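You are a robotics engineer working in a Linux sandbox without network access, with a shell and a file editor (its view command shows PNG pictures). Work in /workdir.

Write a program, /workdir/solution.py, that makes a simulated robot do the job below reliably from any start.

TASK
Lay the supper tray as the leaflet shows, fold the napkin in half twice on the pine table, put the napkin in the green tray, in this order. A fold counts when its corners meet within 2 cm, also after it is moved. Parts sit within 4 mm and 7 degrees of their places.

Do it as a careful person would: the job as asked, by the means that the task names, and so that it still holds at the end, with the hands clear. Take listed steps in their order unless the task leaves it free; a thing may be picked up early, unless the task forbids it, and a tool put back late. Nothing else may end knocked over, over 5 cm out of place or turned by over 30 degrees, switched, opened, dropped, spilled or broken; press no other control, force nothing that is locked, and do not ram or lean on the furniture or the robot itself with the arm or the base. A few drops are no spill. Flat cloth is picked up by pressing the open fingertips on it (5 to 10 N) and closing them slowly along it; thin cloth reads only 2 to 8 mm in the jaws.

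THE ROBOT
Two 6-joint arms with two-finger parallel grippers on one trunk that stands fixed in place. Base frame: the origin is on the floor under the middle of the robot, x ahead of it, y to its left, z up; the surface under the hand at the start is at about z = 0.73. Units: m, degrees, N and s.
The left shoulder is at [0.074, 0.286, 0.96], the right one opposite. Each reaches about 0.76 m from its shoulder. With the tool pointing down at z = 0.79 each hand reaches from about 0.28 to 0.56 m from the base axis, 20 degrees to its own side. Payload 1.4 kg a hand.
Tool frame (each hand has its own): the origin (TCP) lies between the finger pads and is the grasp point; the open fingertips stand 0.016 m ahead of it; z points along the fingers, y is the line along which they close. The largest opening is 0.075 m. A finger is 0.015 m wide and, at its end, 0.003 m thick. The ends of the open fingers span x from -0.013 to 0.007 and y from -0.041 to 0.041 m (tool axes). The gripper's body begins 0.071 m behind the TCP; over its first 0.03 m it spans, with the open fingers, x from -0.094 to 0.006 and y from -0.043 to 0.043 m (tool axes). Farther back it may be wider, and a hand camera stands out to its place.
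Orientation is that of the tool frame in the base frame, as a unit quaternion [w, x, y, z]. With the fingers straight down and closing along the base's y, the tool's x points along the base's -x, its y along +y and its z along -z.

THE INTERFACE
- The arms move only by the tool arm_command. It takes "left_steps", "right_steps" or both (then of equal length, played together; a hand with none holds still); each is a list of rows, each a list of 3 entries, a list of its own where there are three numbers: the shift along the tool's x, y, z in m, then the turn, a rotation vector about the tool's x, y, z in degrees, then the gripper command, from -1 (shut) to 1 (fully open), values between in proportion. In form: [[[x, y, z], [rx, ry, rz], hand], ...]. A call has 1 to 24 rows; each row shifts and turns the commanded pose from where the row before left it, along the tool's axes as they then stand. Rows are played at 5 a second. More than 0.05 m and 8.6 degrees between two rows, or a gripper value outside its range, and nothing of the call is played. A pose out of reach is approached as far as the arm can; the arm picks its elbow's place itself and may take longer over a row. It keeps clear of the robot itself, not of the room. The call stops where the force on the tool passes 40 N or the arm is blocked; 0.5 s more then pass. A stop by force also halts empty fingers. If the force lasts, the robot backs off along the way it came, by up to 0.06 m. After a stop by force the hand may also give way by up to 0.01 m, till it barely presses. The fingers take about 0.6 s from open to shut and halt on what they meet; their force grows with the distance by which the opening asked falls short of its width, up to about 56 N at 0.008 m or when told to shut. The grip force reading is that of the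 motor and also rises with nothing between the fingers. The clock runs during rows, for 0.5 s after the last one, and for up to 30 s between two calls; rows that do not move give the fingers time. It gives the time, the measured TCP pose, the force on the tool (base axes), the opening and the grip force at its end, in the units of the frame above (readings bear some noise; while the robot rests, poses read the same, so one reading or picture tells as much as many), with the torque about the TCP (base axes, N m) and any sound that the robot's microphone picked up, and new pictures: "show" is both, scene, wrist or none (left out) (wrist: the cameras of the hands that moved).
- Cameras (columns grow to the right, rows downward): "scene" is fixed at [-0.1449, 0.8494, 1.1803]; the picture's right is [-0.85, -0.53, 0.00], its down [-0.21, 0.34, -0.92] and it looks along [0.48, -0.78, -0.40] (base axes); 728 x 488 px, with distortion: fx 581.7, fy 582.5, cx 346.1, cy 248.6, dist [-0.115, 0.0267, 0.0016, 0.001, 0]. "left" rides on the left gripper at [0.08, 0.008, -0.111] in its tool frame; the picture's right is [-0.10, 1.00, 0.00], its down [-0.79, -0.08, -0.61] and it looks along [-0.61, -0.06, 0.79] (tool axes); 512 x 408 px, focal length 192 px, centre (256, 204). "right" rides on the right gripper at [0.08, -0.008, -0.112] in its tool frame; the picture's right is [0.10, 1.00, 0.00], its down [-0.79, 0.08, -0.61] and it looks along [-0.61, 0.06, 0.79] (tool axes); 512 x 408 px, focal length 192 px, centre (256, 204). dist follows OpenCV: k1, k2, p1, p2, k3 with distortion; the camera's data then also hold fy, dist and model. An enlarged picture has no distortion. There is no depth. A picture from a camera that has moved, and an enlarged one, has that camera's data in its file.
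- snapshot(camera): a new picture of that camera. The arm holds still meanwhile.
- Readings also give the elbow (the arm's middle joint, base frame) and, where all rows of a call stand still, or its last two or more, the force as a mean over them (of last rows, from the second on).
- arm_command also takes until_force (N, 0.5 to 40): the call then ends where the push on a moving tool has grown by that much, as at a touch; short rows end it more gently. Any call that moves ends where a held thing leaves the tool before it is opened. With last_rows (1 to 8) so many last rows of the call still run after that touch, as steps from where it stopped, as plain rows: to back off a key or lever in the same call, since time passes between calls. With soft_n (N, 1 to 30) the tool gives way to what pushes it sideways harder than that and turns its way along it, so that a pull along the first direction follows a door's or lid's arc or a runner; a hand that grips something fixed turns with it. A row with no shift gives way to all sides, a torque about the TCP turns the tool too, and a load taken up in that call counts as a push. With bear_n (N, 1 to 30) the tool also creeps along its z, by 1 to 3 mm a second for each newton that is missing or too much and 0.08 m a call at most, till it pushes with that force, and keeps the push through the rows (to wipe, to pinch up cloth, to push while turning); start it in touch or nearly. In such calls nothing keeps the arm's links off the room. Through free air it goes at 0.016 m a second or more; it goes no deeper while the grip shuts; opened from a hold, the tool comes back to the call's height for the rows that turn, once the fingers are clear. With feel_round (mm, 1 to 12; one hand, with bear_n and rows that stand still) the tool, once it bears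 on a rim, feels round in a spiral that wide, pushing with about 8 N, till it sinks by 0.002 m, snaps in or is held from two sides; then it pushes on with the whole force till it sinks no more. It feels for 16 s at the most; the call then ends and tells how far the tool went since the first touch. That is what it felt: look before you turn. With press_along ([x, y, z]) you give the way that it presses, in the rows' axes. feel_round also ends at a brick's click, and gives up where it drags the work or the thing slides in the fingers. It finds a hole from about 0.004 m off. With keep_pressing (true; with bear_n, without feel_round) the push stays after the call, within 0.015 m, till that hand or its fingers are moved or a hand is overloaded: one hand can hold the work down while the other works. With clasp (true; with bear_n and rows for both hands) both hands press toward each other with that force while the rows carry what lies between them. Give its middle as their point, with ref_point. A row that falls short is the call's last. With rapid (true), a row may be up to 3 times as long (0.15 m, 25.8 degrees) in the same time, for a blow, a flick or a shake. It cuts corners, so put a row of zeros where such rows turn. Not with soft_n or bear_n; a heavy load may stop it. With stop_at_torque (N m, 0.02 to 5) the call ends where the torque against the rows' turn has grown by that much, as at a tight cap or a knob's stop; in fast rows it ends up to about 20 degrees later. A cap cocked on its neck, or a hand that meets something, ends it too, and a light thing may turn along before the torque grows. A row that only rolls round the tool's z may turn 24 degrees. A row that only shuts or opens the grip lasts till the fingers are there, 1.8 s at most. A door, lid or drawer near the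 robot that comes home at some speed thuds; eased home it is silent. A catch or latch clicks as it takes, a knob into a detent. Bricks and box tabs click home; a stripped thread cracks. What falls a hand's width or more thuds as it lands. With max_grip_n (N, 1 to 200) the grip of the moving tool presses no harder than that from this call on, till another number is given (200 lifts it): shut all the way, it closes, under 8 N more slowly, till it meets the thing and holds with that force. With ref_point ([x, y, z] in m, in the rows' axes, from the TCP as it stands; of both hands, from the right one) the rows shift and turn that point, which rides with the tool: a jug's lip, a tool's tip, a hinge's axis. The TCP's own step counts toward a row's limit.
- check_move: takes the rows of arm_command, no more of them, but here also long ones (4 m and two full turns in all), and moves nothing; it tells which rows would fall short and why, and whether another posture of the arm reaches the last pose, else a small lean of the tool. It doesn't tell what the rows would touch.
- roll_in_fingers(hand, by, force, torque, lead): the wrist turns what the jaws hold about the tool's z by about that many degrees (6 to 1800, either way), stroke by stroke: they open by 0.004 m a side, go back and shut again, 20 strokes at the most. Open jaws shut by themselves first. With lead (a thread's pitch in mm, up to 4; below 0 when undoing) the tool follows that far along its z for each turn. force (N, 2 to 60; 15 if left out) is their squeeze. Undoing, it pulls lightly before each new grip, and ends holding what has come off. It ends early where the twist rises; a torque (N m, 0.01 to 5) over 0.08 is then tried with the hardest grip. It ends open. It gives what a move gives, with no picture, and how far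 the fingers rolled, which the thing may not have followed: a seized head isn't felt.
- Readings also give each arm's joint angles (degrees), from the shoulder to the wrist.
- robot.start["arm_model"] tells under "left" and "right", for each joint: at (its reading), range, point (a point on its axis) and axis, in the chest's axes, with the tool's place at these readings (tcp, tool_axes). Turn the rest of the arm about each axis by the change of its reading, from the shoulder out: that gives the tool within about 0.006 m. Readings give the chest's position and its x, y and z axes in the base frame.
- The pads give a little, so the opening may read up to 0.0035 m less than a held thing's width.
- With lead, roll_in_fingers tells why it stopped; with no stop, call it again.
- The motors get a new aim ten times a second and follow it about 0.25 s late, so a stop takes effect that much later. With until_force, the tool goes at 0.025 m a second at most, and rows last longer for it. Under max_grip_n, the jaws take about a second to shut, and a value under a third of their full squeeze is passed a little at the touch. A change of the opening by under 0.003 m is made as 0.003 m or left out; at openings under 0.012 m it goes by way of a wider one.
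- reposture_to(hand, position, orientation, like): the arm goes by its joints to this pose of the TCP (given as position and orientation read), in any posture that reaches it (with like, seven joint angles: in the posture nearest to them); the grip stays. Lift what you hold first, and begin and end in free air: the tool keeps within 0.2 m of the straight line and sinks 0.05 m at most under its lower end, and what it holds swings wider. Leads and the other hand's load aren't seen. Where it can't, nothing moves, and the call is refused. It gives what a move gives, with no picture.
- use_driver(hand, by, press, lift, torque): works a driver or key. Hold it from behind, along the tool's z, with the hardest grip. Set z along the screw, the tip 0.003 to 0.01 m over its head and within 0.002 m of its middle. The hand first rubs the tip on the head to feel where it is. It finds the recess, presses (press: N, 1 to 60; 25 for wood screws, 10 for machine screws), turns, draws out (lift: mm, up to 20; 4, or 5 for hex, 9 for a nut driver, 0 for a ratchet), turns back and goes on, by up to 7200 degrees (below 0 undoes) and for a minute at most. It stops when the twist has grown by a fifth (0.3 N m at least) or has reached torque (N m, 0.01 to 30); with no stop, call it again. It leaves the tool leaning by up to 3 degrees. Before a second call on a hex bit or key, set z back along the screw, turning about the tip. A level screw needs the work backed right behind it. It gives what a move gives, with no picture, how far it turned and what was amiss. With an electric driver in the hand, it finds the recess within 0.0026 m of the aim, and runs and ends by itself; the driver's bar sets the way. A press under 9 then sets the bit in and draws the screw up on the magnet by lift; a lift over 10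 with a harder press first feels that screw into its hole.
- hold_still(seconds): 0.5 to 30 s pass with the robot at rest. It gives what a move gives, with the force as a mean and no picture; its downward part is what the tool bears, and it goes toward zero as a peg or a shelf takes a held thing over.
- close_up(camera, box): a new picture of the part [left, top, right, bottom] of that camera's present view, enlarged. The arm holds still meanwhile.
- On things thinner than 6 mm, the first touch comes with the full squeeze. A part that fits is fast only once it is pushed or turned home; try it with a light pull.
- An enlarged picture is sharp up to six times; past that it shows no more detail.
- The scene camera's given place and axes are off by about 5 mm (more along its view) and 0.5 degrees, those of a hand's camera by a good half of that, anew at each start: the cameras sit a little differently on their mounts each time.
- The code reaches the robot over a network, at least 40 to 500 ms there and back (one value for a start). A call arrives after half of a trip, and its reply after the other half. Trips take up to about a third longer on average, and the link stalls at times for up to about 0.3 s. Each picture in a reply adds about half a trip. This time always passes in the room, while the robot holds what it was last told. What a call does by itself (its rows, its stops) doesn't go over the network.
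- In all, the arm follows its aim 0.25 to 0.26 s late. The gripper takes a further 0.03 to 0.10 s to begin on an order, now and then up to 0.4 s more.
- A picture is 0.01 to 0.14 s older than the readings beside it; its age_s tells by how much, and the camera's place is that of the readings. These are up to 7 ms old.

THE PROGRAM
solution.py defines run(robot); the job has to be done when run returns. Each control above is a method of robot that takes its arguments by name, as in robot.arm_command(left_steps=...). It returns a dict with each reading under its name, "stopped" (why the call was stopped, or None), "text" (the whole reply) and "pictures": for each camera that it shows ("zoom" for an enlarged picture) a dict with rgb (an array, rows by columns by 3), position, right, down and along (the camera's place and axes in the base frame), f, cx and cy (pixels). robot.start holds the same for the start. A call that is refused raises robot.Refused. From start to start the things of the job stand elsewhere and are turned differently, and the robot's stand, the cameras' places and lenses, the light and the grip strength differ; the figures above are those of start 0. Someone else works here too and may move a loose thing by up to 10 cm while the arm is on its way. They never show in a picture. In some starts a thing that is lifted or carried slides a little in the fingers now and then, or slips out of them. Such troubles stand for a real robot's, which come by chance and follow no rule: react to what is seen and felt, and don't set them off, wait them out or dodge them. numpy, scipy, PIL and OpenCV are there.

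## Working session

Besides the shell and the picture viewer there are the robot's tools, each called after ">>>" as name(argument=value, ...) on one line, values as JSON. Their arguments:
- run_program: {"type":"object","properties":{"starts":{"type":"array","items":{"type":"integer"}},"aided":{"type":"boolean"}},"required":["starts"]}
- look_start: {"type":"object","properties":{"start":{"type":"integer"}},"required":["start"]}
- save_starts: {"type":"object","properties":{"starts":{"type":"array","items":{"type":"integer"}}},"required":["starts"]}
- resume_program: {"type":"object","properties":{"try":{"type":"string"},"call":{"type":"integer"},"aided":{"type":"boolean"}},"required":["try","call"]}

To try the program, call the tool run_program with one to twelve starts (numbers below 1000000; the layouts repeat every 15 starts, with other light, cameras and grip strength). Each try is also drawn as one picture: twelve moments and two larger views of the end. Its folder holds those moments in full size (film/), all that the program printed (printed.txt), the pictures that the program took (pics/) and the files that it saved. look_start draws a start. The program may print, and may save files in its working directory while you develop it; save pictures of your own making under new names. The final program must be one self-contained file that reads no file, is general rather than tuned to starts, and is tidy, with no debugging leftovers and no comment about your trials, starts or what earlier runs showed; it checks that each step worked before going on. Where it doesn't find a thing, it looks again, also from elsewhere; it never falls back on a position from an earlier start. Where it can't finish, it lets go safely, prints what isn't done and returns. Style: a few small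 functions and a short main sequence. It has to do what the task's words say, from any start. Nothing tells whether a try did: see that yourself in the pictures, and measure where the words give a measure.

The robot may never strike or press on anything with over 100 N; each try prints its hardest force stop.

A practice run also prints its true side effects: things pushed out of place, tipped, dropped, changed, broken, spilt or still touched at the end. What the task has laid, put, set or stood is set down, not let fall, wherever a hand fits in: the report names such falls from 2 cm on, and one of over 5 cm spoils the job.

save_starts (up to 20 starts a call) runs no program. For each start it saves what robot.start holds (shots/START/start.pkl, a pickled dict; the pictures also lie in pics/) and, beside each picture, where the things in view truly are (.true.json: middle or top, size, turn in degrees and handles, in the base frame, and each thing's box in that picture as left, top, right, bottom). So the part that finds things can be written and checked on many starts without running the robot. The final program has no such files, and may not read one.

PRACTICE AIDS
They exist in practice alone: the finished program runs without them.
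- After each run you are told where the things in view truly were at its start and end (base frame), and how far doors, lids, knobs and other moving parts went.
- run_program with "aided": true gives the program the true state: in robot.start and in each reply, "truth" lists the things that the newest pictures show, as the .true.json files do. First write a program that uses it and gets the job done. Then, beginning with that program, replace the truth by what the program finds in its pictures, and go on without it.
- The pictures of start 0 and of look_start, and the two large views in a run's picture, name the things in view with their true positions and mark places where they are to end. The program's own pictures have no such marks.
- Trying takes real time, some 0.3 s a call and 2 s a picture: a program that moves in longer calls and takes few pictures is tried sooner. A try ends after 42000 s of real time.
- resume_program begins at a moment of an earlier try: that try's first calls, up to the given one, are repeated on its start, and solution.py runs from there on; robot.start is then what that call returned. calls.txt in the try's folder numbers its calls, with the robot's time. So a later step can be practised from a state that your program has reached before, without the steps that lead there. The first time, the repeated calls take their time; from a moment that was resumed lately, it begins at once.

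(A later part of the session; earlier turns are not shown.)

```bash
cd /workdir; cat src/g_laying.py src/k_main.py
```

```text
# ---------------------------------------------------------------- laying the tray

def holds(name):
    """Ways to hold a thing, as the tilt and the tool's pose in the thing's frame."""
    if name in STICKS:
        return [(tilt, tips_at(np.array([0, -0.017, -0.002]), pointing(90, tilt))) for tilt in (0, -10, 10)]
    vessel, tilts = VESSELS[name], (0, 10, 20, 30, 35, 40, 45, 50)
    if 2 * vessel.radius < WIDE:
        # A tall one can also be taken at arm's length, with the very fingertips.
        grips = [(tilt, 0) for tilt in tilts] + [(55, 0.006), (60, 0.006), (60, 0.011)] * (vessel.height > 0.05)
        return [(tilt, pose((-0.002 - back, 0, 0.7 * vessel.height + 0.006 + 0.45 * back), pointing(0, tilt)))
                for tilt, back in grips]
    return [(tilt, tips_at(np.array([0.0002 * tilt - 0.005, side * (vessel.radius - 0.005), vessel.height - 0.015]),
                           pointing(0, tilt, -11 * side))) for side in (1, -1) for tilt in tilts]


def plan_grip(arm, name, opening):
    """The tool's poses, in the thing's frame, to take it where it is and to put it on its place."""
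    estimate, plans = arm.estimate, []
    # A vessel may be turned about its upright; a chopstick rolls about its length to suit the jaws.
    angles = np.arange(-135, 136, 15) if name in VESSELS else np.arange(0, 41, 5)
    spins = [pose(rotation=turn(np.radians(angle) * np.eye(3)[2 if name in VESSELS else 1])) for angle in angles]
    ends = level(estimate.where(name)), place_of(estimate, name)
    hands = hand_points(opening), hand_points(OPENINGS[name][2])

    def cost(tool, hand):
        gap = clearance(estimate, apply(tool, hand), name)
        room = min(arm.room(tool), arm.room(shifted(tool, HOVER * UP))) if gap > 0.003 else -1
        return 0.01 / min(gap, 0.02) + 8 / min(room, 35) if room > 2 else np.inf

    @functools.cache
    def free(end, spin, hold):
        tool = ends[end] @ spins[spin] @ holds(name)[hold][1]
        return allowed(arm, [shifted(tool, (-0.003, 0, HOVER)), tool], opening)

    turning = np.abs(np.subtract.outer(angles, angles)) / 300 if name in VESSELS else np.add.outer(angles, angles) / 30
    for k, (tilt, hold) in enumerate(holds(name)):
        costs = np.add.outer(*([cost(end @ spin @ hold, hand) for spin in spins] for end, hand in zip(ends, hands)))
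        plans += [(costs[i, j] + turning[i, j] + abs(tilt) / 50, i, j, k)
                  for i, j in np.argwhere(np.isfinite(costs)) if abs(angles[i] - angles[j]) < 170]
    for _, i, j, k in sorted(plans):
        if free(0, i, k) and free(1, j, k):
            TRACE("plan", name, round(_, 2), "tilt", holds(name)[k][0], "spins", angles[i], angles[j])  # DEV
            return spins[i] @ holds(name)[k][1], spins[j] @ holds(name)[k][1]
    raise Failed(f"the {name} can't be reached")


def pick_up(arm, name, hold, opening):
    """Close in on a thing, looking once more just before the fingers reach it, and take it; the hold it got."""
    estimate = arm.estimate

    def above(height):
        return shifted(level(estimate.where(name)) @ hold, height * UP)

    travel(arm, above(HOVER), opening)
    look(arm)
    for heights in ([0.03], [0.012, 0.0]):
        if not measure(arm, name, level(estimate.where(name)), 0.55):    # part of a rim may not stand out
            raise Failed(f"the {name} is no longer there")
        for height in heights:
            steer({arm: above(height)})
    TRACE("picture", arm, name)  # DEV
    if np.linalg.norm(difference(arm.tool(), above(0))[:3]) > 0.006:
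        raise Failed(f"the fingers did not get round the {name}")
    grip([arm], 0.0, 4, max_grip_n=30)
    if not holding(arm):
        raise Failed(f"the fingers missed the {name}")
    # The shutting jaws bring the thing to their middle.
    aside = np.linalg.inv(arm.tool())[1] @ above(0)[:, 3]
    return np.linalg.inv(estimate.where(name)) @ arm.tool() @ pose((0, aside, 0))


def set_down(arm, name, hold, nudge):
    """Carry a thing to its place, see how it lies in the fingers, and lower it till it all but touches."""
    estimate = arm.estimate
    points = np.r_[hand_points(arm.opening), apply(np.linalg.inv(hold), BODIES[name])]
    path = plan_way(arm, arm.tool(), place_of(estimate, name) @ hold, points, (0.026, 0.045, 0.08), name)
    move({arm: path[:1]}, step=0.008)
    move({arm: path[1:]}, step=0.02)
    for heights in ([0.02, 0.015], [0.011, 0.007, 0.003, 0]):
        view = look(arm)
        if not holding(arm):
            raise Failed(f"the {name} slipped out of the fingers")
        if "tray" not in view.trays and find_tray(view, "tray", False):
            return set_down(arm, name, hold, nudge)
        if measure(arm, name, arm.tool() @ np.linalg.inv(hold)):
            hold = np.linalg.inv(estimate.where(name)) @ arm.tool()
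        TRACE("error", arm, name)  # DEV
        for height in heights:
            steer({arm: place_of(estimate, name) @ pose((0, nudge, height)) @ hold})
    TRACE("picture", arm, name)  # DEV
    grip([arm], max(OPENINGS[name][2], arm.opening + 0.0033), 2)
    steer({arm: shifted(arm.tool(), HOVER * UP)})


def let_go(arm):
    """Lower what the hand holds till it touches down, open the fingers and raise the hand."""
    if holding(arm):
        for _ in range(3):
            grip([arm], 0.0, 20, bear_n=3)
        grip([arm], min(WIDE, arm.opening + 0.012), 2)
    if arm.tool()[2, 3] < CLEAR:
        play({arm: [(shifted(arm.aim, height * UP), arm.asked) for height in np.linspace(0.01, 0.06, 6)]})


def offset_of(estimate, name):
    return np.linalg.inv(place_of(estimate, name)) @ estimate.where(name)


def in_place(estimate, name, within, across=1.0):
    """Whether a thing sits on its place; of a chopstick's offset across its length only that share counts."""
    off = offset_of(estimate, name)
    TRACE("off", name, np.round(off[:3, 3] * 1e3, 1), round(lean_of(off), 1))  # DEV
    if name in VESSELS:    # a vessel that stands level near its ring stands in it
        return np.linalg.norm(off[:3, 3]) < 0.005 and lean_of(off) < 3.5
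    return np.hypot(across * off[0, 3], off[1, 3]) < within and abs(yaw_of(off[:3, 0])) < 4


def lay(arm, name, seen=False, nudge=0.0):
    """Put a thing on its place, aiming to the left by the nudge, and try again till it is seen to sit there."""
    estimate = arm.estimate
    for tries in range(7):
        if not seen:
            search(arm, [name])
        if in_place(estimate, name, min(0.003 + 0.0003 * tries, 0.004)):
            return
        beside = name in STICKS and np.linalg.norm(offset_of(estimate, name)[:3, 3]) < 0.04
        opening = OPENINGS[name][2 if beside else 0]
        try:
            grip([arm], opening, 2)    # how near the hand may come to the robot's body depends on it
            take, put = plan_grip(arm, name, opening)
            set_down(arm, name, put @ np.linalg.inv(take) @ pick_up(arm, name, take, opening), nudge)
            look(arm)
            seen = measure(arm, name, place_of(estimate, name))
        except Failed as trouble:
            print(f"Trying the {name} again: {trouble}")
            let_go(arm)
            seen = False
    raise Failed(f"the {name} is not in its place")


def square_sticks(arm):
    """Close the jaws loosely round both chopsticks, as laying the second one pushes the first aside."""
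    middle = np.mean([place_of(arm.estimate, name) for name in STICKS], axis=0)
    apart = min(abs(difference(*map(arm.estimate.where, STICKS))[:3] @ middle[:3, 0]), 0.0115)
    grip([arm], 0.034, 2)
    for roll in range(0, 26, 5):
        target = middle @ tips_at(np.array([0.0006, -0.005, -0.004 - 0.00015 * roll]), pointing(90, 0, roll))
        if allowed(arm, [shifted(target, (-0.003, 0, HOVER)), target], arm.asked):
            travel(arm, shifted(target, 0.03 * UP), arm.asked)
            look(arm)
            for height in (0.012, 0.005, 0, 0, 0):
                steer({arm: shifted(target, height * UP)})
                aside = abs(difference(arm.tool(), target)[:3] @ middle[:3, 0])
                if not height and aside < 0.001:
                    break
            TRACE("NOTE squeeze", round(apart * 1e3, 1), round(aside * 1e3, 1))  # DEV
            grip([arm], apart + 0.0065 + aside, 3)
            TRACE("tips", arm)  # DEV
            grip([arm], 0.03, 2)
            return steer({arm: shifted(target, HOVER * UP)})


def misplaced(arm, within):
    """Look over the tray: the things that are not in their places."""
    estimate = arm.estimate
    travel(arm, estimate.where("tray") @ lookout(0.012, -0.007, 0.18, 25, 0), WIDE)
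    look(arm)
    for name in [name for name in PLACES if not measure(arm, name, place_of(estimate, name))]:
        search(arm, [name])
    return [name for name in PLACES if not in_place(estimate, name, within)]


# ---------------------------------------------------------------- the job

def leave_cloth(arms):
    """Open the fingers and raise the hands that are near the table."""
    rows = {}
    for arm in arms:
        if tip(arm)[2] < CLEAR:
            arm.load, eased = 0.0, advanced(arm.aim, difference(arm.aim, arm.reading) / 2)
            rows[arm] = [(eased, arm.asked)] + [(shifted(arm.reading, height * UP), max(arm.asked, 0.02))
                                                for height in (0.003, 0.006, 0.02, 0.04, 0.06)]
    if rows:
        play(rows)


def attempt(step, arms):
    """Do a step with the napkin, and try again if it fails."""
    for tries_left in reversed(range(4)):
        try:
            return step(arms)
        except Failed as trouble:
            leave_cloth(arms)
            if not tries_left:
                raise
            print(f"Trying again: {trouble}")


def lay_tray(arms):
    left, right = arms
    move({left: [lookout(0.33, 0.4, 0.93, 0)]})
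    search(right, list(VESSELS))
    for name in VESSELS:
        lay(right, name, seen=True)
    travel(right, shifted(right.tool(), HOVER * UP), WIDE)
    expect_napkin(arms, sum(left.estimate.get(name)[:3] for name in TRAYS) / 2 + 0.12 * AHEAD)
    attempt(spread_napkin, arms)    # it may cover a chopstick
    move({left: [shifted(left.tool(), 0.05 * LEFT), lookout(0.33, 0.4, 0.93, 0)]})
    for name in STICKS:
        lay(right, name)
    for tries in range(6):
        square_sticks(right)
        wrong = misplaced(right, min(0.0034 + 0.0002 * tries, 0.004))
        TRACE("final", right)  # DEV
        if not wrong:
            return
        for name in wrong:
            if tries % 3 == 2 or not in_place(right.estimate, name, 0.0034, across=0.5):
                # Close up, a chopstick is seen at a slant, so part of its offset along its length would come again.
                along = offset_of(right.estimate, name)[1, 3]
                lay(right, name, True, np.clip(-0.6 * along, -0.0025, 0.0025) * (name in STICKS and abs(along) < 0.008))
    raise Failed(f"the {wrong[0]} is not in its place")


def run(robot):
    estimate = Estimate()
    arms = [Arm(robot, hand, estimate) for hand in HANDS]
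    TRACE("arms", arms)  # DEV
    undone = ["laying the tray", "the first fold", "the second fold", "putting the napkin in the green tray"]
    try:
        survey(arms)
        lay_tray(arms)
        for step in (fold_across, fold_along, put_away):
            undone.pop(0)
            attempt(step, arms)
    except (Failed, robot.Refused) as trouble:
        print(f"Not done: {', '.join(undone)} ({trouble})")
        for arm in arms:
            with contextlib.suppress(robot.Refused):
                let_go(arm)
```

```bash
cd /workdir; cat src/a_base.py src/d_moving.py src/h_touch.py
```

```text
"""Lay the supper tray, fold the napkin twice and put it in the green tray.

The arms' readings are several degrees off, so each picture of a known thing
also refines a model of each arm's errors. All poses are 4 x 4 matrices in the
base frame, and are true poses unless they are called readings.
"""
import contextlib
import functools
import itertools
from collections import namedtuple

import cv2
import numpy as np
from scipy import ndimage, signal
from scipy.spatial.transform import Rotation

TABLE = 0.73
HANDS = ("left", "right")
WIDE = 0.075    # largest opening of the jaws
TIP = 0.016     # how far the fingertips stand ahead of the TCP
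STRETCHED = np.radians(25)    # with less bend in its elbow an arm no longer follows well
AHEAD, LEFT, UP = np.eye(3)


class Failed(Exception):
    """A step of the job could not be done."""


# ---------------------------------------------------------------- geometry

def unit(v):
    return v / np.maximum(np.linalg.norm(v, axis=-1, keepdims=True), 1e-12)


def turn(rotvec):
    return cv2.Rodrigues(np.array(rotvec, float))[0]


def turn_of(rotation):
    return Rotation.from_matrix(rotation).as_rotvec()


def pose(position=(0, 0, 0), rotation=np.eye(3)):
    result = np.eye(4)
    result[:3, :3], result[:3, 3] = rotation, position
    return result


def flat_pose(x, y, z=TABLE, yaw=0.0):
    return pose((x, y, z), turn(UP * np.radians(yaw)))


def yaw_of(direction):
    return np.degrees(np.arctan2(direction[1], direction[0]))


def level(frame):
    return flat_pose(*frame[:3, 3], yaw_of(frame[:3, 0]))


def lean_of(frame):
    return np.degrees(np.arccos(np.clip(frame[2, 2], -1, 1)))


def apply(frame, points):
    return np.asarray(points) @ frame[:3, :3].T + frame[:3, 3]


def shifted(frame, by):
    return pose(frame[:3, 3] + by, frame[:3, :3])


def difference(a, b):
    """The shift and the turn, in base axes, that lead from pose a to pose b."""
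    return np.r_[b[:3, 3] - a[:3, 3], turn_of(b[:3, :3] @ a[:3, :3].T)]


def advanced(frame, by):
    return pose(frame[:3, 3] + by[:3], turn(by[3:]) @ frame[:3, :3])


def pointing(yaw, tilt=0.0, roll=0.0):
    """Tool axes with the fingers leaning from straight down: by tilt toward yaw, by roll to the left of it."""
    return Rotation.from_euler("ZXY", [yaw, roll, 180 - tilt], degrees=True).as_matrix()


def tips_at(point, rotation):
    return pose(point - TIP * rotation[:, 2], rotation)


def finger_at(point, rotation, side, opening):
    """The tool's pose when the tip of the finger on that side is at the point."""
    return tips_at(point - rotation[:, 1] * np.sign(rotation[:, 1] @ side) * opening / 2, rotation)


def leaned(rotation, toward, degrees):
    return turn(np.cross(toward, UP) * np.radians(degrees)) @ rotation


def circle(radius, count=48):
    angles = np.linspace(0, 2 * np.pi, count, endpoint=False)
    return radius * np.c_[np.cos(angles), np.sin(angles), np.zeros(count)]


class Chain:
    """Kinematics of one arm; joint angles are in radians."""

    def __init__(self, model, chest):
        self.used = [j for j, axis in enumerate(model["axis"]) if any(axis)]
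        self.axes = unit(np.array(model["axis"])[self.used])
        self.points = np.array(model["point"])[self.used] + chest
        self.home = np.radians(model["at"])[self.used]
        self.limits = np.radians(model["range"])[self.used]
        self.tool = pose(model["tcp"] + chest, turn(turn_of(np.transpose(model["tool_axes"]))))

    def forward(self, joints):
        """The tool's pose and its Jacobian."""
        frame, axes, points = np.eye(4), [], []
        for axis, point, angle in zip(self.axes, self.points, joints - self.home):
            axes.append(frame[:3, :3] @ axis)
            points.append(apply(frame, point))
            rotation = turn(axis * angle)
            frame = frame @ pose(point - rotation @ point, rotation)
        frame = frame @ self.tool
        return frame, np.c_[np.cross(axes, frame[:3, 3] - points), axes].T

    def inverse(self, target, joints):
        """Joint angles that come nearest to the target, and the distance left over."""
        for _ in range(25):
            frame, jacobian = self.forward(joints)
            error = difference(frame, target)
            if np.abs(error).max() < 2e-5:
                break
            step = jacobian.T @ np.linalg.solve(jacobian @ jacobian.T + 1e-5 * np.eye(6), error)
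            joints = joints + step * min(1.0, 0.5 / np.abs(step).max())
            joints[2] = max(joints[2], STRETCHED - 0.15)
        return joints, np.linalg.norm(error)


class Estimate:
    """A Kalman filter over named groups of unknowns."""

    def __init__(self):
        self.mean, self.cov, self.slots = np.zeros(0), np.zeros((0, 0)), {}

    def reset(self, name, mean, sigma):
        if name not in self.slots:
            self.slots[name] = len(self.mean) + np.arange(len(sigma))
            self.mean = np.pad(self.mean, (0, len(sigma)))
            self.cov = np.pad(self.cov, (0, len(sigma)))
        self.fade(name, 0.0, sigma)
        self.mean[self.slots[name]] = mean

    def fade(self, name, kept, sigma):
        """Keep only a share of a group, and add new uncertainty to it."""
        slot = self.slots[name]
        self.mean[slot] *= kept
        self.cov[slot] *= kept
        self.cov[:, slot] *= kept
        self.cov[slot, slot] += np.square(sigma)

    def get(self, name, mean=None):
        return (self.mean if mean is None else mean)[self.slots[name]]

    def put(self, name, frame, sigma):
        self.reset(name, np.r_[frame[:3, 3], turn_of(frame[:3, :3])], sigma)

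    def where(self, name, mean=None):
        values = self.get(name, mean)
        return pose(values[:3], turn(values[3:]))

    def solve(self, residuals, names, mean, outlier):
        """A robust Gauss-Newton step from mean; the result is not yet taken over."""
        errors = residuals(mean)
        jacobian = np.zeros((len(errors), len(mean)))
        for i in np.concatenate([self.slots[name] for name in names]):
            nudged = mean.copy()
            nudged[i] += 1e-6
            jacobian[:, i] = (residuals(nudged) - errors) / 1e-6
        prior, step = np.linalg.inv(self.cov), np.zeros(len(mean))
        for scale in outlier * np.array([4, 2, 1, 1, 1]):
            weighted = jacobian.T / (1 + ((errors + jacobian @ step) / scale) ** 2) ** 2
            cov = np.linalg.inv(prior + weighted @ jacobian)
            step = cov @ (prior @ (self.mean - mean) - weighted @ errors)
        return mean + step, (cov + cov.T) / 2

    def update(self, residuals, names, outlier):
        self.mean, self.cov = self.solve(residuals, names, self.mean, outlier)


# ---------------------------------------------------------------- moving

PLAY = np.radians(0.45)    # how far a joint at rest may lag behind its command


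def row(begin, end, opening):
    step = np.linalg.inv(begin) @ end
    return [step[:3, 3].tolist(), np.degrees(turn_of(step[:3, :3])).tolist(),
            float(np.clip(2 * opening / WIDE - 1, -1, 1))]


def allowed(arm, path, opening):
    """Whether the arm can pass through these poses, with a little to spare toward the robot's body."""
    if min(map(arm.room, path)) < 1:
        return False
    readings = [arm.aim] + [arm.reading_for(shifted(target, (-0.005, 0, 0))) for target in path]
    steps = [row(a, b, opening) for a, b in zip(readings, readings[1:])]
    return "fall short" not in arm.robot.check_move(**{arm.hand + "_steps": steps})["text"]


def play(rows, show="none", **options):
    """Send each arm's rows of (reading, opening); the reply to the last call."""
    count = max(map(len, rows.values()))
    for first in range(0, count, 24):
        steps = {}
        for arm, own in rows.items():
            for reading, arm.asked in own[first:first + 24]:
                reading = arm.drawn_in(reading)
                steps.setdefault(arm.hand + "_steps", []).append(row(arm.aim, reading, arm.asked))
                arm.aim = reading
        reply = arm.robot.arm_command(**steps, show=show if first + 24 >= count else "none", **options)
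        reply["stopped"] = reply["stopped"] or next((key for key in reply if "out of reach" in key), None)
        for arm in rows:
            arm.read(reply)
            jacobian = arm.chain.forward(arm.joints)[1]
            lag = np.clip(np.linalg.pinv(jacobian) @ difference(arm.reading, arm.aim), -PLAY, PLAY)
            if reply["stopped"]:
                arm.aim, arm.load = arm.reading, 0.0
            elif not arm.load:
                arm.aim = advanced(arm.reading, jacobian @ lag)
        if reply["stopped"]:
            break
    return reply


def move(paths, step=0.03, opening=None, **options):
    """Lead each arm through its poses, the arms in step with each other; the opening is for the last leg."""
    rows, stations = {arm: [(arm.aim, None)] for arm in paths}, list(zip(*paths.values()))
    for targets in stations:
        for arm, target in zip(paths, targets):
            arm.check_reach(target)
        legs = {arm: (rows[arm][-1][0], difference(rows[arm][-1][0], arm.reading_for(target)))
                for arm, target in zip(paths, targets)}
        count = 1 + int(max(max(np.linalg.norm(way[:3]) / step, np.linalg.norm(way[3:]) / 0.14)
                            for _, way in legs.values()))
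        for arm, (begin, way) in legs.items():
            jaws = opening if opening is not None and targets is stations[-1] else arm.asked
            rows[arm] += [(advanced(begin, way * (i + 1) / count), jaws) for i in range(count)]
    settling = 3 if "show" in options else 0    # a picture is older than its readings
    reply = play({arm: own[1:] + settling * own[-1:] for arm, own in rows.items()}, **options)
    if reply["stopped"] and "until_force" not in options:
        raise Failed(f"a move was stopped: {reply['stopped']}")
    return reply


def grip(arms, opening, count=1, **options):
    return play({arm: [(arm.aim, value) for value in np.linspace(arm.asked, opening, count + 1)[1:]]
                 for arm in arms}, **options)


def holding(arm):
    return arm.asked < 0.001 < arm.opening


def steer(targets):
    """A short move, reckoned from where the hands have got to, which makes up for the joints' friction."""
    errors = {arm: difference(arm.tool(), target) for arm, target in targets.items()}
    count = 1 + int(max(np.linalg.norm(error * [1, 1, 1, 0.1, 0.1, 0.1]) for error in errors.values()) / 0.007)
    reply = play({arm: [(advanced(arm.aim, error * (i + 1) / count), arm.asked) for i in range(count)]
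                  for arm, error in errors.items()})
    TRACE("steer", *[np.round(difference(t, a.tool())[:3] * 1e3, 1) for a, t in targets.items()])  # DEV
    if reply["stopped"]:
        raise Failed(f"a move was stopped: {reply['stopped']}")


def glance(arm, around=None):
    """A new picture from this hand: all of its view, or enlarged to just hold the points."""
    if around is None:
        return View(arm, arm.robot.snapshot(camera=arm.hand)["pictures"][arm.hand])
    lens = arm.robot.start["pictures"][arm.hand]
    size = np.array(lens["rgb"].shape[1::-1])
    local = apply(np.linalg.inv(arm.tool() @ arm.camera_in_tool()), around)
    pixels = lens["f"] * local[:, :2] / np.maximum(local[:, 2:], 1e-3) + [lens["cx"], lens["cy"]]
    low = np.clip(pixels.min(axis=0), 0, size - 64)
    box = np.r_[low, np.clip(pixels.max(axis=0), low + 64, size)]
    return View(arm, arm.robot.close_up(camera=arm.hand, box=[int(v) for v in box])["pictures"]["zoom"])


# ---------------------------------------------------------------- touching the cloth

STIFFNESS = np.array([80, 80, 80, 11, 10, 10])    # of the joints, in N m for each radian


def tip(arm):
    return apply(arm.tool(), (0, 0, TIP))


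def bearing(arm, target, force, torque=0.0):
    """The command under which the fingertips, held up at this pose, press straight down with that force."""
    joints = arm.joints_for(target)[0]
    jacobian = arm.chain.forward(joints + arm.estimate.get(arm.hand)[:6])[1]
    torques = jacobian.T @ np.r_[-force * UP, torque + np.cross(TIP * target[:3, 2], -force * UP)]
    return arm.chain.forward(joints + torques / STIFFNESS)[0]


def stroke(plans, **options):
    """Lead each arm through its rows of (pose, opening, downward force)."""
    for arm, plan in plans.items():
        for target, _, _ in plan:
            arm.check_reach(target)
    for arm, plan in plans.items():
        arm.load = max(arm.load, *(force for _, _, force in plan))
    reply = play({arm: [(bearing(arm, target, force), opening) for target, opening, force in plan]
                  for arm, plan in plans.items()}, **options)
    if reply["stopped"]:
        raise Failed(f"a stroke was stopped: {reply['stopped']}")
    for arm, plan in plans.items():
        arm.load = plan[-1][2]
    return reply


def feel_height(arm, height):
    """Take in that the fingertips rest this high above the table."""
    def residuals(mean):
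        return (apply(arm.tool(mean=mean), (0, 0, TIP))[2:] - TABLE - height) / 0.0006
    arm.estimate.update(residuals, [arm.hand, arm.slack], 12)


def ease_of(arm, target, opening):
    """1 where the joints and the hand's body have room to spare at this pose, 0 or less where they have none."""
    hand = hand_points(opening)
    body = apply(target, hand[hand[:, 2] < -0.03])
    gap = min(clearance(arm.estimate, body), box_gaps(arm.estimate, body, BOXES).min(), body[:, 2].min() - TABLE)
    return min(arm.room(target) / 22, gap / 0.01, 1)


def easiest(arm, choices, opening):
    """Of these choices of fingertip points and tool axes, the first that is reached about as easily as any."""
    merits = []
    for points, axes in choices:
        merits.append(min(ease_of(arm, tips_at(point, axes), opening) for point in points))
        if merits[-1] == 1:
            break
    TRACE("reaching", arm.hand, i := int(np.argmax(np.array(merits) >= 0.75 * max(merits))), round(merits[i], 2))  # DEV
    if max(merits) < 0.1:
        raise Failed("the napkin is out of reach")
    return next(choice for choice, merit in zip(choices, merits) if merit >= 0.75 * max(merits))


def reaching(arm, points, choices, opening):
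    """Which of these tool axes suit all the points."""
    return easiest(arm, [(points, axes) for axes in choices], opening)[1]


def hover(targets, opening):
    """Bring the hands above these poses; what each sees from there."""
    roomy = all(arm.room(shifted(target, 0.07 * UP)) > 0 for arm, target in targets.items())
    reply = move({arm: [shifted(target, height * UP) for height in [0.07] * roomy + [HOVER]]
                  for arm, target in targets.items()}, opening=opening, show="wrist")
    return {arm: look(arm, reply) for arm in targets}


def press(targets, force):
    """Set the fingertips down at these poses and let them bear on the table."""
    above = {arm: shifted(target, 0.022 * UP) for arm, target in targets.items()}
    for _ in range(3):
        move({arm: [above[arm]] for arm in targets}, step=0.02, max_grip_n=200)
        TRACE("NOTE above", *[np.round(difference(above[arm], arm.tool())[:3] * 1e3) for arm in targets])  # DEV
        if max(np.linalg.norm(difference(arm.tool(), above[arm])[:3]) for arm in targets) < 0.009:
            break
    else:
        raise Failed("a hand does not follow its commands")
    stages = list(zip((0.012, 0.005, 0, 0, 0, 0), np.array([0, 0, 0, 1, 2, 3]) * force / 3))
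    stroke({arm: [(shifted(target, height * UP), arm.asked, load) for height, load in stages]
            for arm, target in targets.items()})
    TRACE("drift", "press", targets)  # DEV


def ease_off(targets, *heights):
    """Take the load off the fingertips, which press at these poses, and raise them."""
    TRACE("drift", "ease", targets)  # DEV
    stroke({arm: [(target, arm.asked, arm.load / 2)]
            + [(shifted(target, height * UP), arm.asked, 0) for height in (0, *heights)]
            for arm, target in targets.items()})


def shut(arms, height, **options):
    """Shut the jaws on the gathered cloth, with the fingertips clear of the table so that they draw no more in."""
    if max(abs(tip(arm)[2] - TABLE - height) for arm in arms) > 0.0015:
        steer({arm: shifted(arm.tool(), (TABLE + height - tip(arm)[2]) * UP) for arm in arms})
    reply = grip(arms, 0.0, 3, **options)
    TRACE("HELD", [round(a.opening * 1e3, 1) for a in arms], [float(round((tip(a)[2] - TABLE) * 1e3, 1)) for a in arms])  # DEV
    return reply


def check_held(arms):
    if min(arm.opening for arm in arms) < 0.0004:
        raise Failed("the napkin is not in the fingers")
```

```bash
cd /workdir; cat src/i_napkin.py src/f_finding.py
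```

```text
# ---------------------------------------------------------------- spreading the napkin

# The napkin's corners in its own frame: far left, near left, near right, far right.
SQUARE = np.pad(rectangle(1, 1), ((0, 0), (0, 1)))


def cloth_points(masks, frame):
    """The points that the napkin covers, in a frame that lies on it or near it."""
    blue = ndimage.binary_opening(masks["cloth"])
    patches = ndimage.label(ndimage.binary_dilation(blue, iterations=5))[0]
    nearness = np.exp(-np.sum((GRID[blue] - frame[:2, 3]) ** 2, axis=1) / 0.25 ** 2) * (masks["blue"][blue] + 0.25)
    if nearness.sum() < 100:
        raise Failed("the napkin is not in sight")
    weights = np.bincount(patches[blue], nearness)
    blue &= (weights > 0.3 * weights.max())[patches]
    striped = ndimage.binary_dilation(blue, np.ones((1, 9))) & (masks["cloth"] | masks["white"])
    return (GRID[striped] - frame[:2, 3]) @ frame[:2, :2]


def expect_napkin(arms, near):
    arms[0].estimate.reset("napkin", near, [0.1] * 3)


def find_napkin(arms):
    """The napkin's corners, and which of them lie clear of other things."""
    estimate, masks, corners = arms[0].estimate, overview(arms), []
    near = flat_pose(*estimate.get("napkin")[:2])
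    near = near @ flat_pose(0, 0, 0, (cv2.minAreaRect(np.float32(cloth_points(masks, near)))[2] + 45) % 90 - 45)
    points = np.pad(cloth_points(masks, near), ((0, 0), (0, 1)))
    for way in SQUARE:
        around = points[np.linalg.norm(points - points[np.argmax(points @ way)], axis=1) < 0.025]
        corners.append(way * ((way * around).max(axis=0) + 0.0015))    # blur rounds the corner off
    corners = apply(near, corners)
    clear = box_gaps(estimate, corners + 0.01 * UP, ["green tray", "stand"]) > 0.003
    TRACE("corners", corners, clear)  # DEV
    return corners, clear


def frame_of(corners, model, weights=(1, 1, 1, 1)):
    """The level frame in which the model's corners come nearest to these."""
    middles = [np.average(points, axis=0, weights=weights) for points in (corners, model)]
    seen, own = ((points - middle) @ (1, 1j, 0) for points, middle in zip((corners, model), middles))
    return flat_pose(*middles[0], np.angle(np.sum(weights * seen * own.conj()), deg=True)) @ pose(-middles[1])


def free_place(estimate, half, gaps, wish, strain):
    """The frame near the wish where a rectangle keeps these gaps with least strain; how much it beats the wish."""
    def cost(middles, yaw):
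        total = 0.002 * np.sum((middles - wish[:2, 3]) ** 2, axis=1) + strain(middles, yaw)
        for name in gaps.keys() & estimate.slots.keys():
            other = estimate.where(name)
            axes = np.c_[flat_pose(0, 0, 0, yaw)[:2, :2], other[:2, :2]]
            apart = np.abs((middles - other[:2, 3]) @ axes) - np.abs(axes.T @ axes) @ np.r_[half, BOXES[name].half]
            total += np.maximum(gaps[name] - apart.max(axis=1), 0) ** 2 + 9 * np.minimum(apart.max(axis=1), 0) ** 2
        return np.sqrt(total.min()), *middles[total.argmin()], yaw

    nearby = GRID[np.abs(GRID - wish[:2, 3]).max(axis=2) < 0.15]
    least, x, y, yaw = min(cost(nearby, yaw) for yaw in range(-20, 26))
    return flat_pose(x, y, TABLE, yaw), cost(wish[None, :2, 3], yaw_of(wish[:3, 0]))[0] - least


def pull(ways):
    """Press each hand's fingertips on the cloth and draw it along one of that hand's ways, from begin to end."""
    starts, shifts, force = {}, {}, 5
    for arm, own in ways.items():
        choices = [([begin, end, begin + HOVER * UP, end + HOVER * UP],
                    pointing(yaw_of(end - arm.chain.points[0]) + arm.side * aside, tilt))
                   for begin, end in own for aside in (0, 30) for tilt in (15, 5, 25, 35, 45)]
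        (begin, end, *_), axes = easiest(arm, choices, 0.014)
        # The soft joints trail by some millimetres.
        starts[arm], shifts[arm] = tips_at(begin + CLOTH * UP, axes), end - begin + 0.007 * unit(end - begin)
    shares = np.linspace(0, 1, 3 + int(max(map(np.linalg.norm, shifts.values())) / 0.008))[1:]
    hover(starts, 0.014)
    press(starts, force)
    # Going ahead before going aside clears the tray's corner.
    stroke({arm: [(shifted(starts[arm], shift * share ** np.array([0.8, 1.5, 1])), arm.asked, force)
                  for share in shares] for arm, shift in shifts.items()})
    ease_off({arm: shifted(starts[arm], shift) for arm, shift in shifts.items()}, 0.008, 0.025, HOVER)


def stretch(arms, corners, place, pair):
    """Draw a left and a right corner of the napkin to where they belong when it lies flat in this place."""
    ways = {}
    for arm, i in zip(arms, pair):
        shift = apply(place, SQUARE[i] * NAPKIN / 2) - corners[i]
        spots = [corners[i] - place[:3, :3] @ (SQUARE[i] * (inset, 0.028, 0)) for inset in (0.028, 0.05, 0.075, 0.11)]
        ways[arm] = [(spot, spot + share * shift) for share in (1, 0.6) for spot in spots]
    pull(ways)


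def slide(arms, frame, place):
    """Draw the flat napkin from one place to the other."""
    ahead = (place - frame)[0, 3] > -0.005
    pull({arm: [(apply(frame, (x, y, 0)), apply(place, (x, y, 0)))
                for x in ((0.06, 0.09, 0.03, 0) if ahead else (-0.04, 0)) for y in sides]
          for arm, sides in zip(arms, ((0.09, 0.06), (-0.13,)))})


def free_corner(arm, corner):
    """Free a corner that is caught in the green tray's wall: pinch it short, and lever the fingers against the rim."""
    foot, wide, hardest, freed = pose(corner, arm.estimate.where("green tray")[:3, :3]), 0.052, 0.0, False

    def beside_wall(gap, opening, lean=-3):    # this lean puts the load on the finger that gathers
        return foot @ finger_at(np.array([0.014, -gap, CLOTH]), leaned(pointing(0, 10), -LEFT, lean), LEFT, opening)

    hover({arm: beside_wall(0.015, wide)}, wide)
    press({arm: beside_wall(0.015, wide)}, 7)
    stroke({arm: [(beside_wall(0.011, width), width, 7 if width > 0.01 else 2)
                  for width in [*np.linspace(wide, 0.016, 8)[1:], 0.008, 0, 0]]})
    TRACE("NOTE corner", arm.opening)  # DEV
    TRACE("tips", arm)  # DEV
    for torque in np.clip(np.arange(0, 3.6, 0.2), 0.7, 3):
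        lean, gap = -np.degrees(np.arcsin(arm.tool()[:3, 2] @ foot[:3, 1])), (corner - tip(arm)) @ foot[:3, 1]
        if lean > 63 or not holding(arm):
            break
        levering = bearing(arm, beside_wall(gap, 0, lean + 3), 10, -torque * foot[:3, 0])
        reply = play({arm: [(levering, 0.0)] * 2}, rapid=True)
        felt = reply[arm.hand + "_wrist_torque"] @ foot[:3, 0]
        hardest, freed = max(hardest, felt), felt < hardest - 0.35
        TRACE("NOTE lever", torque, round(lean, 1), arm.opening, round(gap * 1e3), round(felt, 2), round((tip(arm)[2] - TABLE) * 1e3), reply['left_force'], reply['stopped'])  # DEV
        if reply["stopped"] or freed:
            break
    arm.load = 0.0
    move({arm: [shifted(arm.tool(), (0, -0.022 if freed else -0.004, 0.008))]})
    grip([arm], 0.016)
    move({arm: [shifted(beside_wall(0.06, 0), HOVER * UP)]})
    TRACE("tips", arm)  # DEV
    TRACE("caught")  # DEV


def spread_napkin(arms, rucked=False):
    """Draw the napkin flat and clear of the other things; its frame."""
    def strain(middles, yaw):
        return (0.0009 * yaw) ** 2 + 0.4 * np.maximum(middles[:, 0] - 0.552, 0) ** 2

    estimate, model, corners, caught = arms[0].estimate, SQUARE * NAPKIN / 2, np.zeros((4, 3)), False
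    gaps = {"green tray": 0.018, "tray": 0.002, "stand": 0.006, "leaflet": 0.012}
    for pulls in range(10):
        before, (corners, clear) = corners, find_napkin(arms)
        frame = frame_of(corners, model, clear + 0.05)
        place, gain = free_place(estimate, model[0, :2], gaps, frame, strain)
        touching = box_gaps(estimate, corners, ["green tray"]) < 0.003
        stayed = touching & (np.linalg.norm(corners - before, axis=1) < 0.006)
        slack, *pair = max((clear[i] * clear[j] * (np.linalg.norm(model[i] - model[j])
                                                   - np.linalg.norm(corners[i] - corners[j])), i, j)
                           for i, j in itertools.product((0, 1), (2, 3)))
        # A corner that merely lies beside the wall lets the rest of the napkin come to its place.
        caught = stayed.any() and (caught or gain + slack > 0.017)
        TRACE("NOTE spread", np.round(difference(frame, place)[[0, 1, 5]] * [1e3, 1e3, 57.3]), "gain", round(gain * 1e3), "slack", round(slack * 1e3), pair, "caught" * int(caught))  # DEV
        if caught:
            free_corner(arms[0], corners[stayed][0])
        elif slack > 0.013 + 0.002 * pulls or (rucked and not pulls):
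            stretch(arms, corners, place, pair)
        elif gain > 0.01 + 0.001 * pulls or (touching & ~stayed).any():
            slide(arms, frame, place)
        else:
            return frame
        if touching.any():    # a caught corner drags the tray along
            estimate.put("green tray", estimate.where("green tray"), ON_TABLE)
    raise Failed("the napkin does not come to lie flat and free")


# ---------------------------------------------------------------- finding a way

HOVER = 0.05
CLEAR = TABLE + 0.11    # a hand at this height passes over all that stands on the table


@functools.cache
def hand_points(opening):
    """Points all over the hand, in the tool's frame."""
    return np.concatenate([np.linspace(a, b, 5) for piece in gripper_pieces(opening) + WRIST
                           for a, b in itertools.combinations(np.array(piece), 2)])


def box_gaps(estimate, points, names):
    """How far each point stays from the nearest of these boxes."""
    gaps = np.ones(len(points))
    for name in estimate.slots.keys() & names:
        local, box = apply(np.linalg.inv(estimate.where(name)), points), BOXES[name]
        beside = (np.abs(local[:, :2] - np.outer(local[:, 2], (box.slope, 0))) - box.half).max(axis=1)
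        gaps = np.minimum(gaps, np.maximum(beside, local[:, 2] - box.height))
    return gaps


def clearance(estimate, points, but=None):
    """How far the points stay from the wall, the leaflet and the vessels."""
    gaps = [points[:, 1].min() - estimate.get("wall")[0], box_gaps(estimate, points, ["leaflet"]).min()]
    for name in VESSELS.keys() & estimate.slots.keys() - {but}:
        x, y, z = (points - estimate.get(name)[:3]).T
        gaps.append(np.maximum(np.hypot(x, y) - VESSELS[name].radius, z - VESSELS[name].height).min())
    return min(gaps)


def plan_way(arm, begin, end, points, heights, load=None):
    """The lowest, and then the straightest, way on which these points of the tool pass the other things."""
    def gap(frame):
        return clearance(arm.estimate, apply(frame, points), load)

    way = (end - begin)[:3, 3]
    halfway = arm.tool((arm.joints_for(begin)[0] + arm.joints_for(end)[0]) / 2)[:3, :3]
    asides = sorted(np.arange(-6, 7) * 0.02, key=abs)
    usable = functools.cache(lambda up: allowed(arm, [shifted(frame, up * UP) for frame in (begin, end)], arm.opening))
    for height, aside, share in itertools.product(heights, asides, (0.5, 0.25, 0.75)):
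        if aside and not usable(height):
            continue
        bend = pose(begin[:3, 3] + share * way + aside * unit(np.cross(UP, way)), halfway)
        if load:
            bend[:3, :3] = advanced(begin, share * difference(begin, end))[:3, :3]
        path = [shifted(frame, height * UP) for frame in (begin, bend, end)]
        needed = min(0.012, gap(path[0]) - 0.002, gap(path[2]) - 0.002)
        if all(gap(advanced(a, part * difference(a, b))) > needed for a, b in zip(path, path[1:])
               for part in np.linspace(0, 1, 9)) and allowed(arm, path, arm.opening):
            TRACE("way", height, share, round(aside, 2), round(needed, 3))  # DEV
            return path
    raise Failed("there is no free way for the hand")


def travel(arm, target, opening):
    """Take the empty hand up, across and down to a pose."""
    begin, end = (shifted(frame, max(0, CLEAR - frame[2, 3]) * UP) for frame in (arm.tool(), target))
    if arm.room(begin) < 3:
        begin = arm.nearer(begin, 0.025)
    path = plan_way(arm, begin, end, hand_points(max(opening, arm.opening)), (0, -0.02, -0.035))
    move({arm: path + [target] * (not np.allclose(path[-1], target))}, opening=opening)


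def overlook(arm, point, distance=0.32):
    """A pose from which the hand's camera has the point in the middle of its free view."""
    yaw = yaw_of(point - arm.chain.points[0])
    sight = arm.mount[:3, 3] + distance * np.array([-0.2, 0, 0.98])
    targets = [pose(point - pointing(yaw, tilt) @ sight, pointing(yaw, tilt)) for tilt in range(-10, 46, 5)]
    return max(targets, key=lambda target: min(arm.room(target), 25))


# ---------------------------------------------------------------- finding the tableware

# How uncertain the place and the turn of a thing are.
STANDING = [0.02, 0.02, 0.0005, 0.01, 0.01, 1e-4]
PERCHED = [0.01, 0.01, 0.003, 0.08, 0.08, 1e-4]
LYING = [0.02, 0.02, 0.001, 0.015, 1e-4, 0.1]
HELD = [0.003, 0.003, 0.003, 0.03, 0.03, 0.03]
# Places to look at, in the tray's frame.
SEARCHED = [(0.17, 0, 0), (0.29, 0, 0), (0, 0.27, 0), (0, 0.38, 0), (0.2, 0.15, 0), (0, 0.15, 0), (0, 0, 0)]


def place_of(estimate, name):
    return estimate.where("tray") @ pose(PLACES[name])


def within_reach(arm):
    return np.linalg.norm(GRID - arm.chain.points[0, :2], axis=2) < 0.72


def spot_vessel(view, name):
    """The place with the best round rim of the right size and colour."""
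    vessel = VESSELS[name]
    masks = from_above(view, TABLE + vessel.height)
    dx, dy = np.gradient(cv2.GaussianBlur(np.log(masks["rgb"] + 10), (0, 0), 0.8), axis=(0, 1))
    grain = np.sum((dx + 1j * dy) ** 2, axis=2) / (np.sum(dx ** 2 + dy ** 2, axis=2) + 0.003) * masks["seen"]
    cells = np.add.outer(np.arange(-30, 31), 1j * np.arange(-30, 31)) * CELL
    ring = np.exp(-((np.abs(cells) - vessel.radius) / CELL) ** 2)
    roundness = signal.fftconvolve(grain, ring * np.exp(-2j * np.angle(cells)) / ring.sum(), "same").real
    colour, napkin = (cv2.GaussianBlur(np.float32(masks[key]), (0, 0), 0.7 * vessel.radius / CELL)
                      for key in (vessel.colour, "blue"))
    score = roundness * np.minimum(colour / (0.1 if vessel.colour == "navy" else 0.3), 1)
    score *= (napkin < 0.2) & within_reach(view.arm)
    cell = np.unravel_index(score.argmax(), score.shape)
    TRACE("spot", name, round(score[cell], 2), round(colour[cell], 2), GRID[cell])  # DEV
    return flat_pose(*GRID[cell]) if score[cell] > 0.35 else None


def spot_stick(view, name):
    """The pose of the best pale line, other than the one that the other chopstick makes."""
    estimate, height = view.arm.estimate, TABLE + STAND_TOP + STICK_THICK / 2
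    masks = from_above(view, height)
    pale = np.log(masks["rgb"].min(axis=2) + 10)
    ridge = masks["seen"] & (cv2.morphologyEx(pale, cv2.MORPH_TOPHAT, np.ones((7, 7))) > 0.16)
    ridge &= within_reach(view.arm) & ~ndimage.binary_closing(masks["blue"], iterations=5)
    for other in set(STICKS) & estimate.slots.keys() - {name}:
        local = np.abs((GRID - estimate.get(other)[:2]) @ estimate.where(other)[:2, :2])
        ridge &= (local[..., 0] > 0.007) | (local[..., 1] > STICK_HALF + 0.01)
    ground = masks["wood"] | masks["brown"] | masks["red"] | masks["blue"]
    score, x, y, yaw = best_match(ridge, ground, masks["seen"], [rectangle(0.002, STICK_HALF)], range(-50, 51, 2))
    TRACE("spot", name, np.round([score, x, y, yaw], 3))  # DEV
    if score < 0.3:
        return None
    across, along = np.meshgrid(np.arange(-5, 6) * CELL, np.arange(-70, 71) * CELL)
    band = apply(flat_pose(x, y, height, yaw), np.dstack([across, along, 0 * along]))
    ridge, brown, red, seen = (sample(mask, (band[..., 1::-1] - GRID[0, 0, ::-1]) / CELL) > 0.5
                               for mask in (ridge, masks["brown"], masks["red"], masks["seen"]))
    # The thick end is where the line begins; what shows beside the line tells what it lies on.
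    end = 8 + np.correlate(ridge[:, 4:7].any(axis=1), np.r_[np.full(8, -2.0), np.ones(24)])[:70].argmax()
    if not seen[end - 4, 5]:
        return None
    rails = brown[end:end + 52].any() and brown[end + 52:end + 105].any()
    support = REST_TOP if red[end:].mean() > 0.2 else STAND_TOP if rails else 0
    end = view.on_plane(view.pixels(band[end, 5:6]), TABLE + support + STICK_THICK / 2)[0]
    return flat_pose(*end, yaw) @ pose((0, STICK_HALF, 0))


def look(arm, reply=None):
    """The reply's picture, or else a new one; the trays in it tell the arm's present errors."""
    view = View(arm, reply["pictures"][arm.hand]) if reply else glance(arm)
    view.trays = [name for name in TRAYS if fit(view, name, 0.007, 0.45)]
    return view


def measure(arm, name, frame, least=0.77):
    """Find a thing close to where it is expected, in an enlarged picture; in the fingers it may have slid down."""
    estimate = arm.estimate
    view = glance(arm, np.concatenate([apply(frame, BODIES[name] + margin) for margin in circle(0.018, 4)]))
    sideways = holding(arm) or view.camera()[2, 3] < apply(frame, BODIES[name])[:, 2].max() + 0.025
    outlines = STICK_OUTLINES if name in STICKS else [side_edges(name) if sideways else EDGES[name]]
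    if holding(arm):
        sigma, guesses = HELD, [(0.004, 0), (0.008, 0), (0.008, -0.01 * UP)]
    elif name in STICKS:
        sigma, guesses = LYING, [(0.006, along * frame[:3, 1]) for along in (0, 0.008, -0.008, 0.016)]
    else:
        on_tray = box_gaps(estimate, frame[None, :3, 3], ["tray"])[0] < 0.02
        sigma, guesses = PERCHED if on_tray else STANDING, [(0.008, 0), (0.004, 0)]
    for (reach, offset), edges in itertools.product(guesses, outlines):
        estimate.put(name, shifted(frame, offset), sigma)
        if name in VESSELS and fit(view, name, reach, least, edges=edges):
            return True
        if (name in STICKS and fit(view, name, reach, 0.75, edges=edges + 4 * edges[2:3])
                and fit(view, name, 0.002, edges=4 * edges[2:3])):
            return True
    estimate.put(name, frame, sigma)
    return False


def find(view, name):
    """Search the whole view for a piece of tableware; chopsticks side by side on their rests hide each other."""
    arm = view.arm
    frames = [spot_vessel(view, name)] if name in VESSELS else [spot_stick(view, name), place_of(arm.estimate, name)]
    return any(measure(arm, name, frame) for frame in frames if frame is not None)


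def search(arm, names):
    """Look where the things were seen last, and then from elsewhere, till they are found."""
    estimate, missing = arm.estimate, list(names)
    tray = estimate.where("tray")
    points = [estimate.get(name)[:3] - 0.04 * LEFT * (name not in VESSELS)
              for name in names + ["stand"] * (names[0] in STICKS) if name in estimate.slots]
    for x, y, _ in points + list(apply(tray, SEARCHED if names[0] in VESSELS else SEARCHED[2:])):
        travel(arm, overlook(arm, np.array([max(x, 0.28), max(y, tray[1, 3] - 0.03), TABLE])), WIDE)
        view = look(arm)
        missing = [name for name in missing if not find(view, name)]
        if not missing:
            return
    raise Failed(f"the {missing[0]} was not found")
```

```bash
cd /workdir/dev; ls ../runs | tail -15; cat t122.py; grep -n "unjam\|HELD\|napkin scooped\|Trying\|Not done" ../runs/098_start349/out.txt | head -30; grep -n "unjam\|HELD\|napkin scooped\|Trying\|Not done" ../runs/098_start347/out.txt | head
```

```text
095_start344
096_start265
097_start279
098_start347
098_start348
098_start349
098_start350
098_start351
098_start353
098_start355
098_start357
098_start362
098_start363
098_start364
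098_start379
# t122.py RUN_START... : first scoop close-ups (pressed, swept, shut), cropped round the fingertips
import sys,re,pickle,cv2,numpy as np
rows=[]
for x in sys.argv[1:]:
    n=0
    if ':' in x: x,n=x.split(':'); n=int(n)
    d='/workdir/runs/'+x.replace('_','_start'); t=open(d+'/out.txt').read(); t=t[t.index('napkin pressed'):] if 'napkin pressed' in t else t
    c=[int(v) for v in re.findall(r"^#(\d+) close_up \{'camera': 'right', 'box': \[126",t,re.M)][3*n:3*n+3]; log=pickle.load(open(d+'/log.pkl','rb'))
    h=re.findall(r'HELD \[([\d.]+)',t)[n]; ims=[]
    for i in c:
        im=cv2.imdecode(log[i][2]['pictures']['zoom']['rgb'],1)[110:330,130:390,::-1].copy(); im=cv2.resize(im,None,fx=1.25,fy=1.25)
        cv2.putText(im,'%s %s'%(x[4:],h),(3,18),0,.6,(0,255,255),2); ims.append(im)
    rows.append(np.hstack(ims))
if len(rows)%2: rows.append(rows[0]*0)
cv2.imwrite('m1.jpg',np.vstack([np.hstack(rows[i:i+2]) for i in range(0,len(rows),2)]))
478:Trying again: the napkin does not come to lie flat and free
872:   HELD [1.9, 1.9] [8.6, 11.1]
964:   HELD [8.9] [10.6]
969:   NOTE unjam 1.9
972:  napkin scooped [[0.668, -0.281, 0.731], [0.604, 0.027, 0.753], [0.604, 0.035, 0.732], [0.663, -0.274, 0.731]] 0.759 0.52
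1055:Trying again: the napkin's corners do not meet
1063:Trying again: the napkin's corners do not meet
1071:Trying again: the napkin's corners do not meet
1079:Not done: putting the napkin in the green tray (the napkin's corners do not meet)
487:   HELD [1.8, 1.8] [12.2, 11.4]
582:   HELD [7.9] [8.6]
587:   NOTE unjam 1.8
590:  napkin scooped [[0.615, -0.278, 0.731], [0.552, 0.032, 0.732], [0.555, 0.034, 0.731], [0.604, -0.281, 0.731]] 0.755 0.51
605:   HELD [2.9] [7.1]
608:  napkin scooped [[0.614, -0.275, 0.731], [0.546, 0.032, 0.731], [0.537, 0.026, 0.731], [0.603, -0.277, 0.731]] 0.76 0.48
698:   HELD 2.2
```

```bash
cd /workdir/dev; sed -n 950,1000p ../runs/098_start349/out.txt | cut -c1-200; python3 t122.py 098_349 098_347 098_347:1 098_364
```

```text
  napkin pressed [[0.668, -0.295, 0.731], [0.615, 0.022, 0.731], [0.605, 0.024, 0.731], [0.665, -0.283, 0.731]] 0.743 0.53
   reaching right 0 1
#377 t=695.0 {'show': 'wrist'}  r7 [0.533 0.013 0.803] F[-1.1, -0.6, 0.5] o=52.2 g=0
   NOTE end 1 5
#378 t=696.5 {'max_grip_n': 200}  r2 [0.534 0.018 0.778] F[-5.4, -2.9, 0.4] o=52.2 g=0
   NOTE above [ 0. -3.  1.]
#379 t=698.6   r6 [0.535 0.022 0.759] F[1.2, 0.2, 9.4] o=51.8 g=0
   drift press [0.8 0.3 3.8][ 0.3  0.7 -0. ]
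#380 close_up {'camera': 'right', 'box': [126, 70, 386, 278]}
#381 t=701.7   r7 [0.536 0.017 0.759] F[2.6, 3.0, 6.6] o=22.9 g=1
   drift ease [-0.   3.1  0.3][ 0.6 -0.   0. ]
#382 t=703.3   r4 [0.536 0.013 0.764] F[1.6, 1.0, 0.6] o=22.9 g=0
#383 close_up {'camera': 'right', 'box': [126, 70, 386, 278]}
#384 t=710.4   r3 [0.538 0.014 0.767] F[1.6, 2.0, -0.1] o=8.9 g=42
   HELD [8.9] [10.6]
#385 t=711.6   r2 [0.537 0.013 0.765] F[0.1, 0.4, 0.2] o=18.9 g=0
#386 t=713.0   r1 [0.544 0.015 0.767] F[-5.1, -2.4, -0.5] o=18.9 g=0
   steer [0.8 0.7 2.3]
#387 t=715.1   r3 [0.543 0.015 0.769] F[-1.2, -1.0, 0.5] o=1.9 g=51
   NOTE unjam 1.9
#388 close_up {'camera': 'right', 'box': [126, 70, 386, 278]}
#389 snapshot {'camera': 'right'}
  napkin scooped [[0.668, -0.281, 0.731], [0.604, 0.027, 0.753], [0.604, 0.035, 0.732], [0.663, -0.274, 0.731]] 0.759 0.52
   reaching right 0 1
   reaching right 0 1
   reaching right 0 1
   reaching right 0 1
   reaching right 0 1
#390 t=721.9   r24 [ 0.583 -0.217  0.798] F[0.8, 0.3, 0.3] o=1.9 g=51
#391 t=723.1 {'show': 'wrist'}  r2 [ 0.584 -0.216  0.798] F[0.6, 0.1, -0.6] o=1.9 g=51
   NOTE end 0 13
   reaching right 0 1
   reaching right 0 1
#392 t=725.3   r5 [ 0.594 -0.249  0.779] F[-0.3, -0.2, -0.8] o=1.9 g=51
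  napkin down [[0.668, -0.283, 0.731], [0.661, -0.259, 0.77], [0.682, -0.088, 0.735], [0.663, -0.274, 0.731]] 0.774 0.35
   reaching right 0 1
#393 t=726.9   r1 [ 0.592 -0.251  0.773] F[-0.4, -0.9, 0.3] o=15.5 g=0
   reaching right 0 1
   reaching right 0 1
#394 t=729.8   r10 [ 0.598 -0.309  0.812] F[-0.3, 0.0, -0.3] o=15.5 g=0
   reaching right 0 1
#395 t=731.9 {'show': 'wrist'}  r6 [ 0.579 -0.246  0.845] F[1.5, -0.2, -0.7] o=15.5 g=0
   NOTE ends [  0. 206.]
   NOTE gaps [ 8. 16.]
  napkin wings [[0.668, -0.283, 0.731], [0.662, -0.275, 0.733], [0.682, -0.088, 0.734], [0.663, -0.274, 0.731]] 0.762 0.35
   reaching right 0 1
#396 t=733.6   r3 [ 0.592 -0.169  0.813] F[-5.1, -2.2, 0.9] o=0.0 g=40
#397 t=735.5   r5 [ 0.597 -0.165  0.768] F[0.4, -0.1, 0.5] o=0.0 g=39
#398 t=736.6   r1 [ 0.595 -0.168  0.76 ] F[-3.7, -2.0, 1.8] o=0.0 g=39
   steer [-0.  -1.3 -2.5]
#399 t=742.2   r24 [ 0.634 -0.294  0.779] F[0.1, 0.4, -1.1] o=0.0 g=39
```

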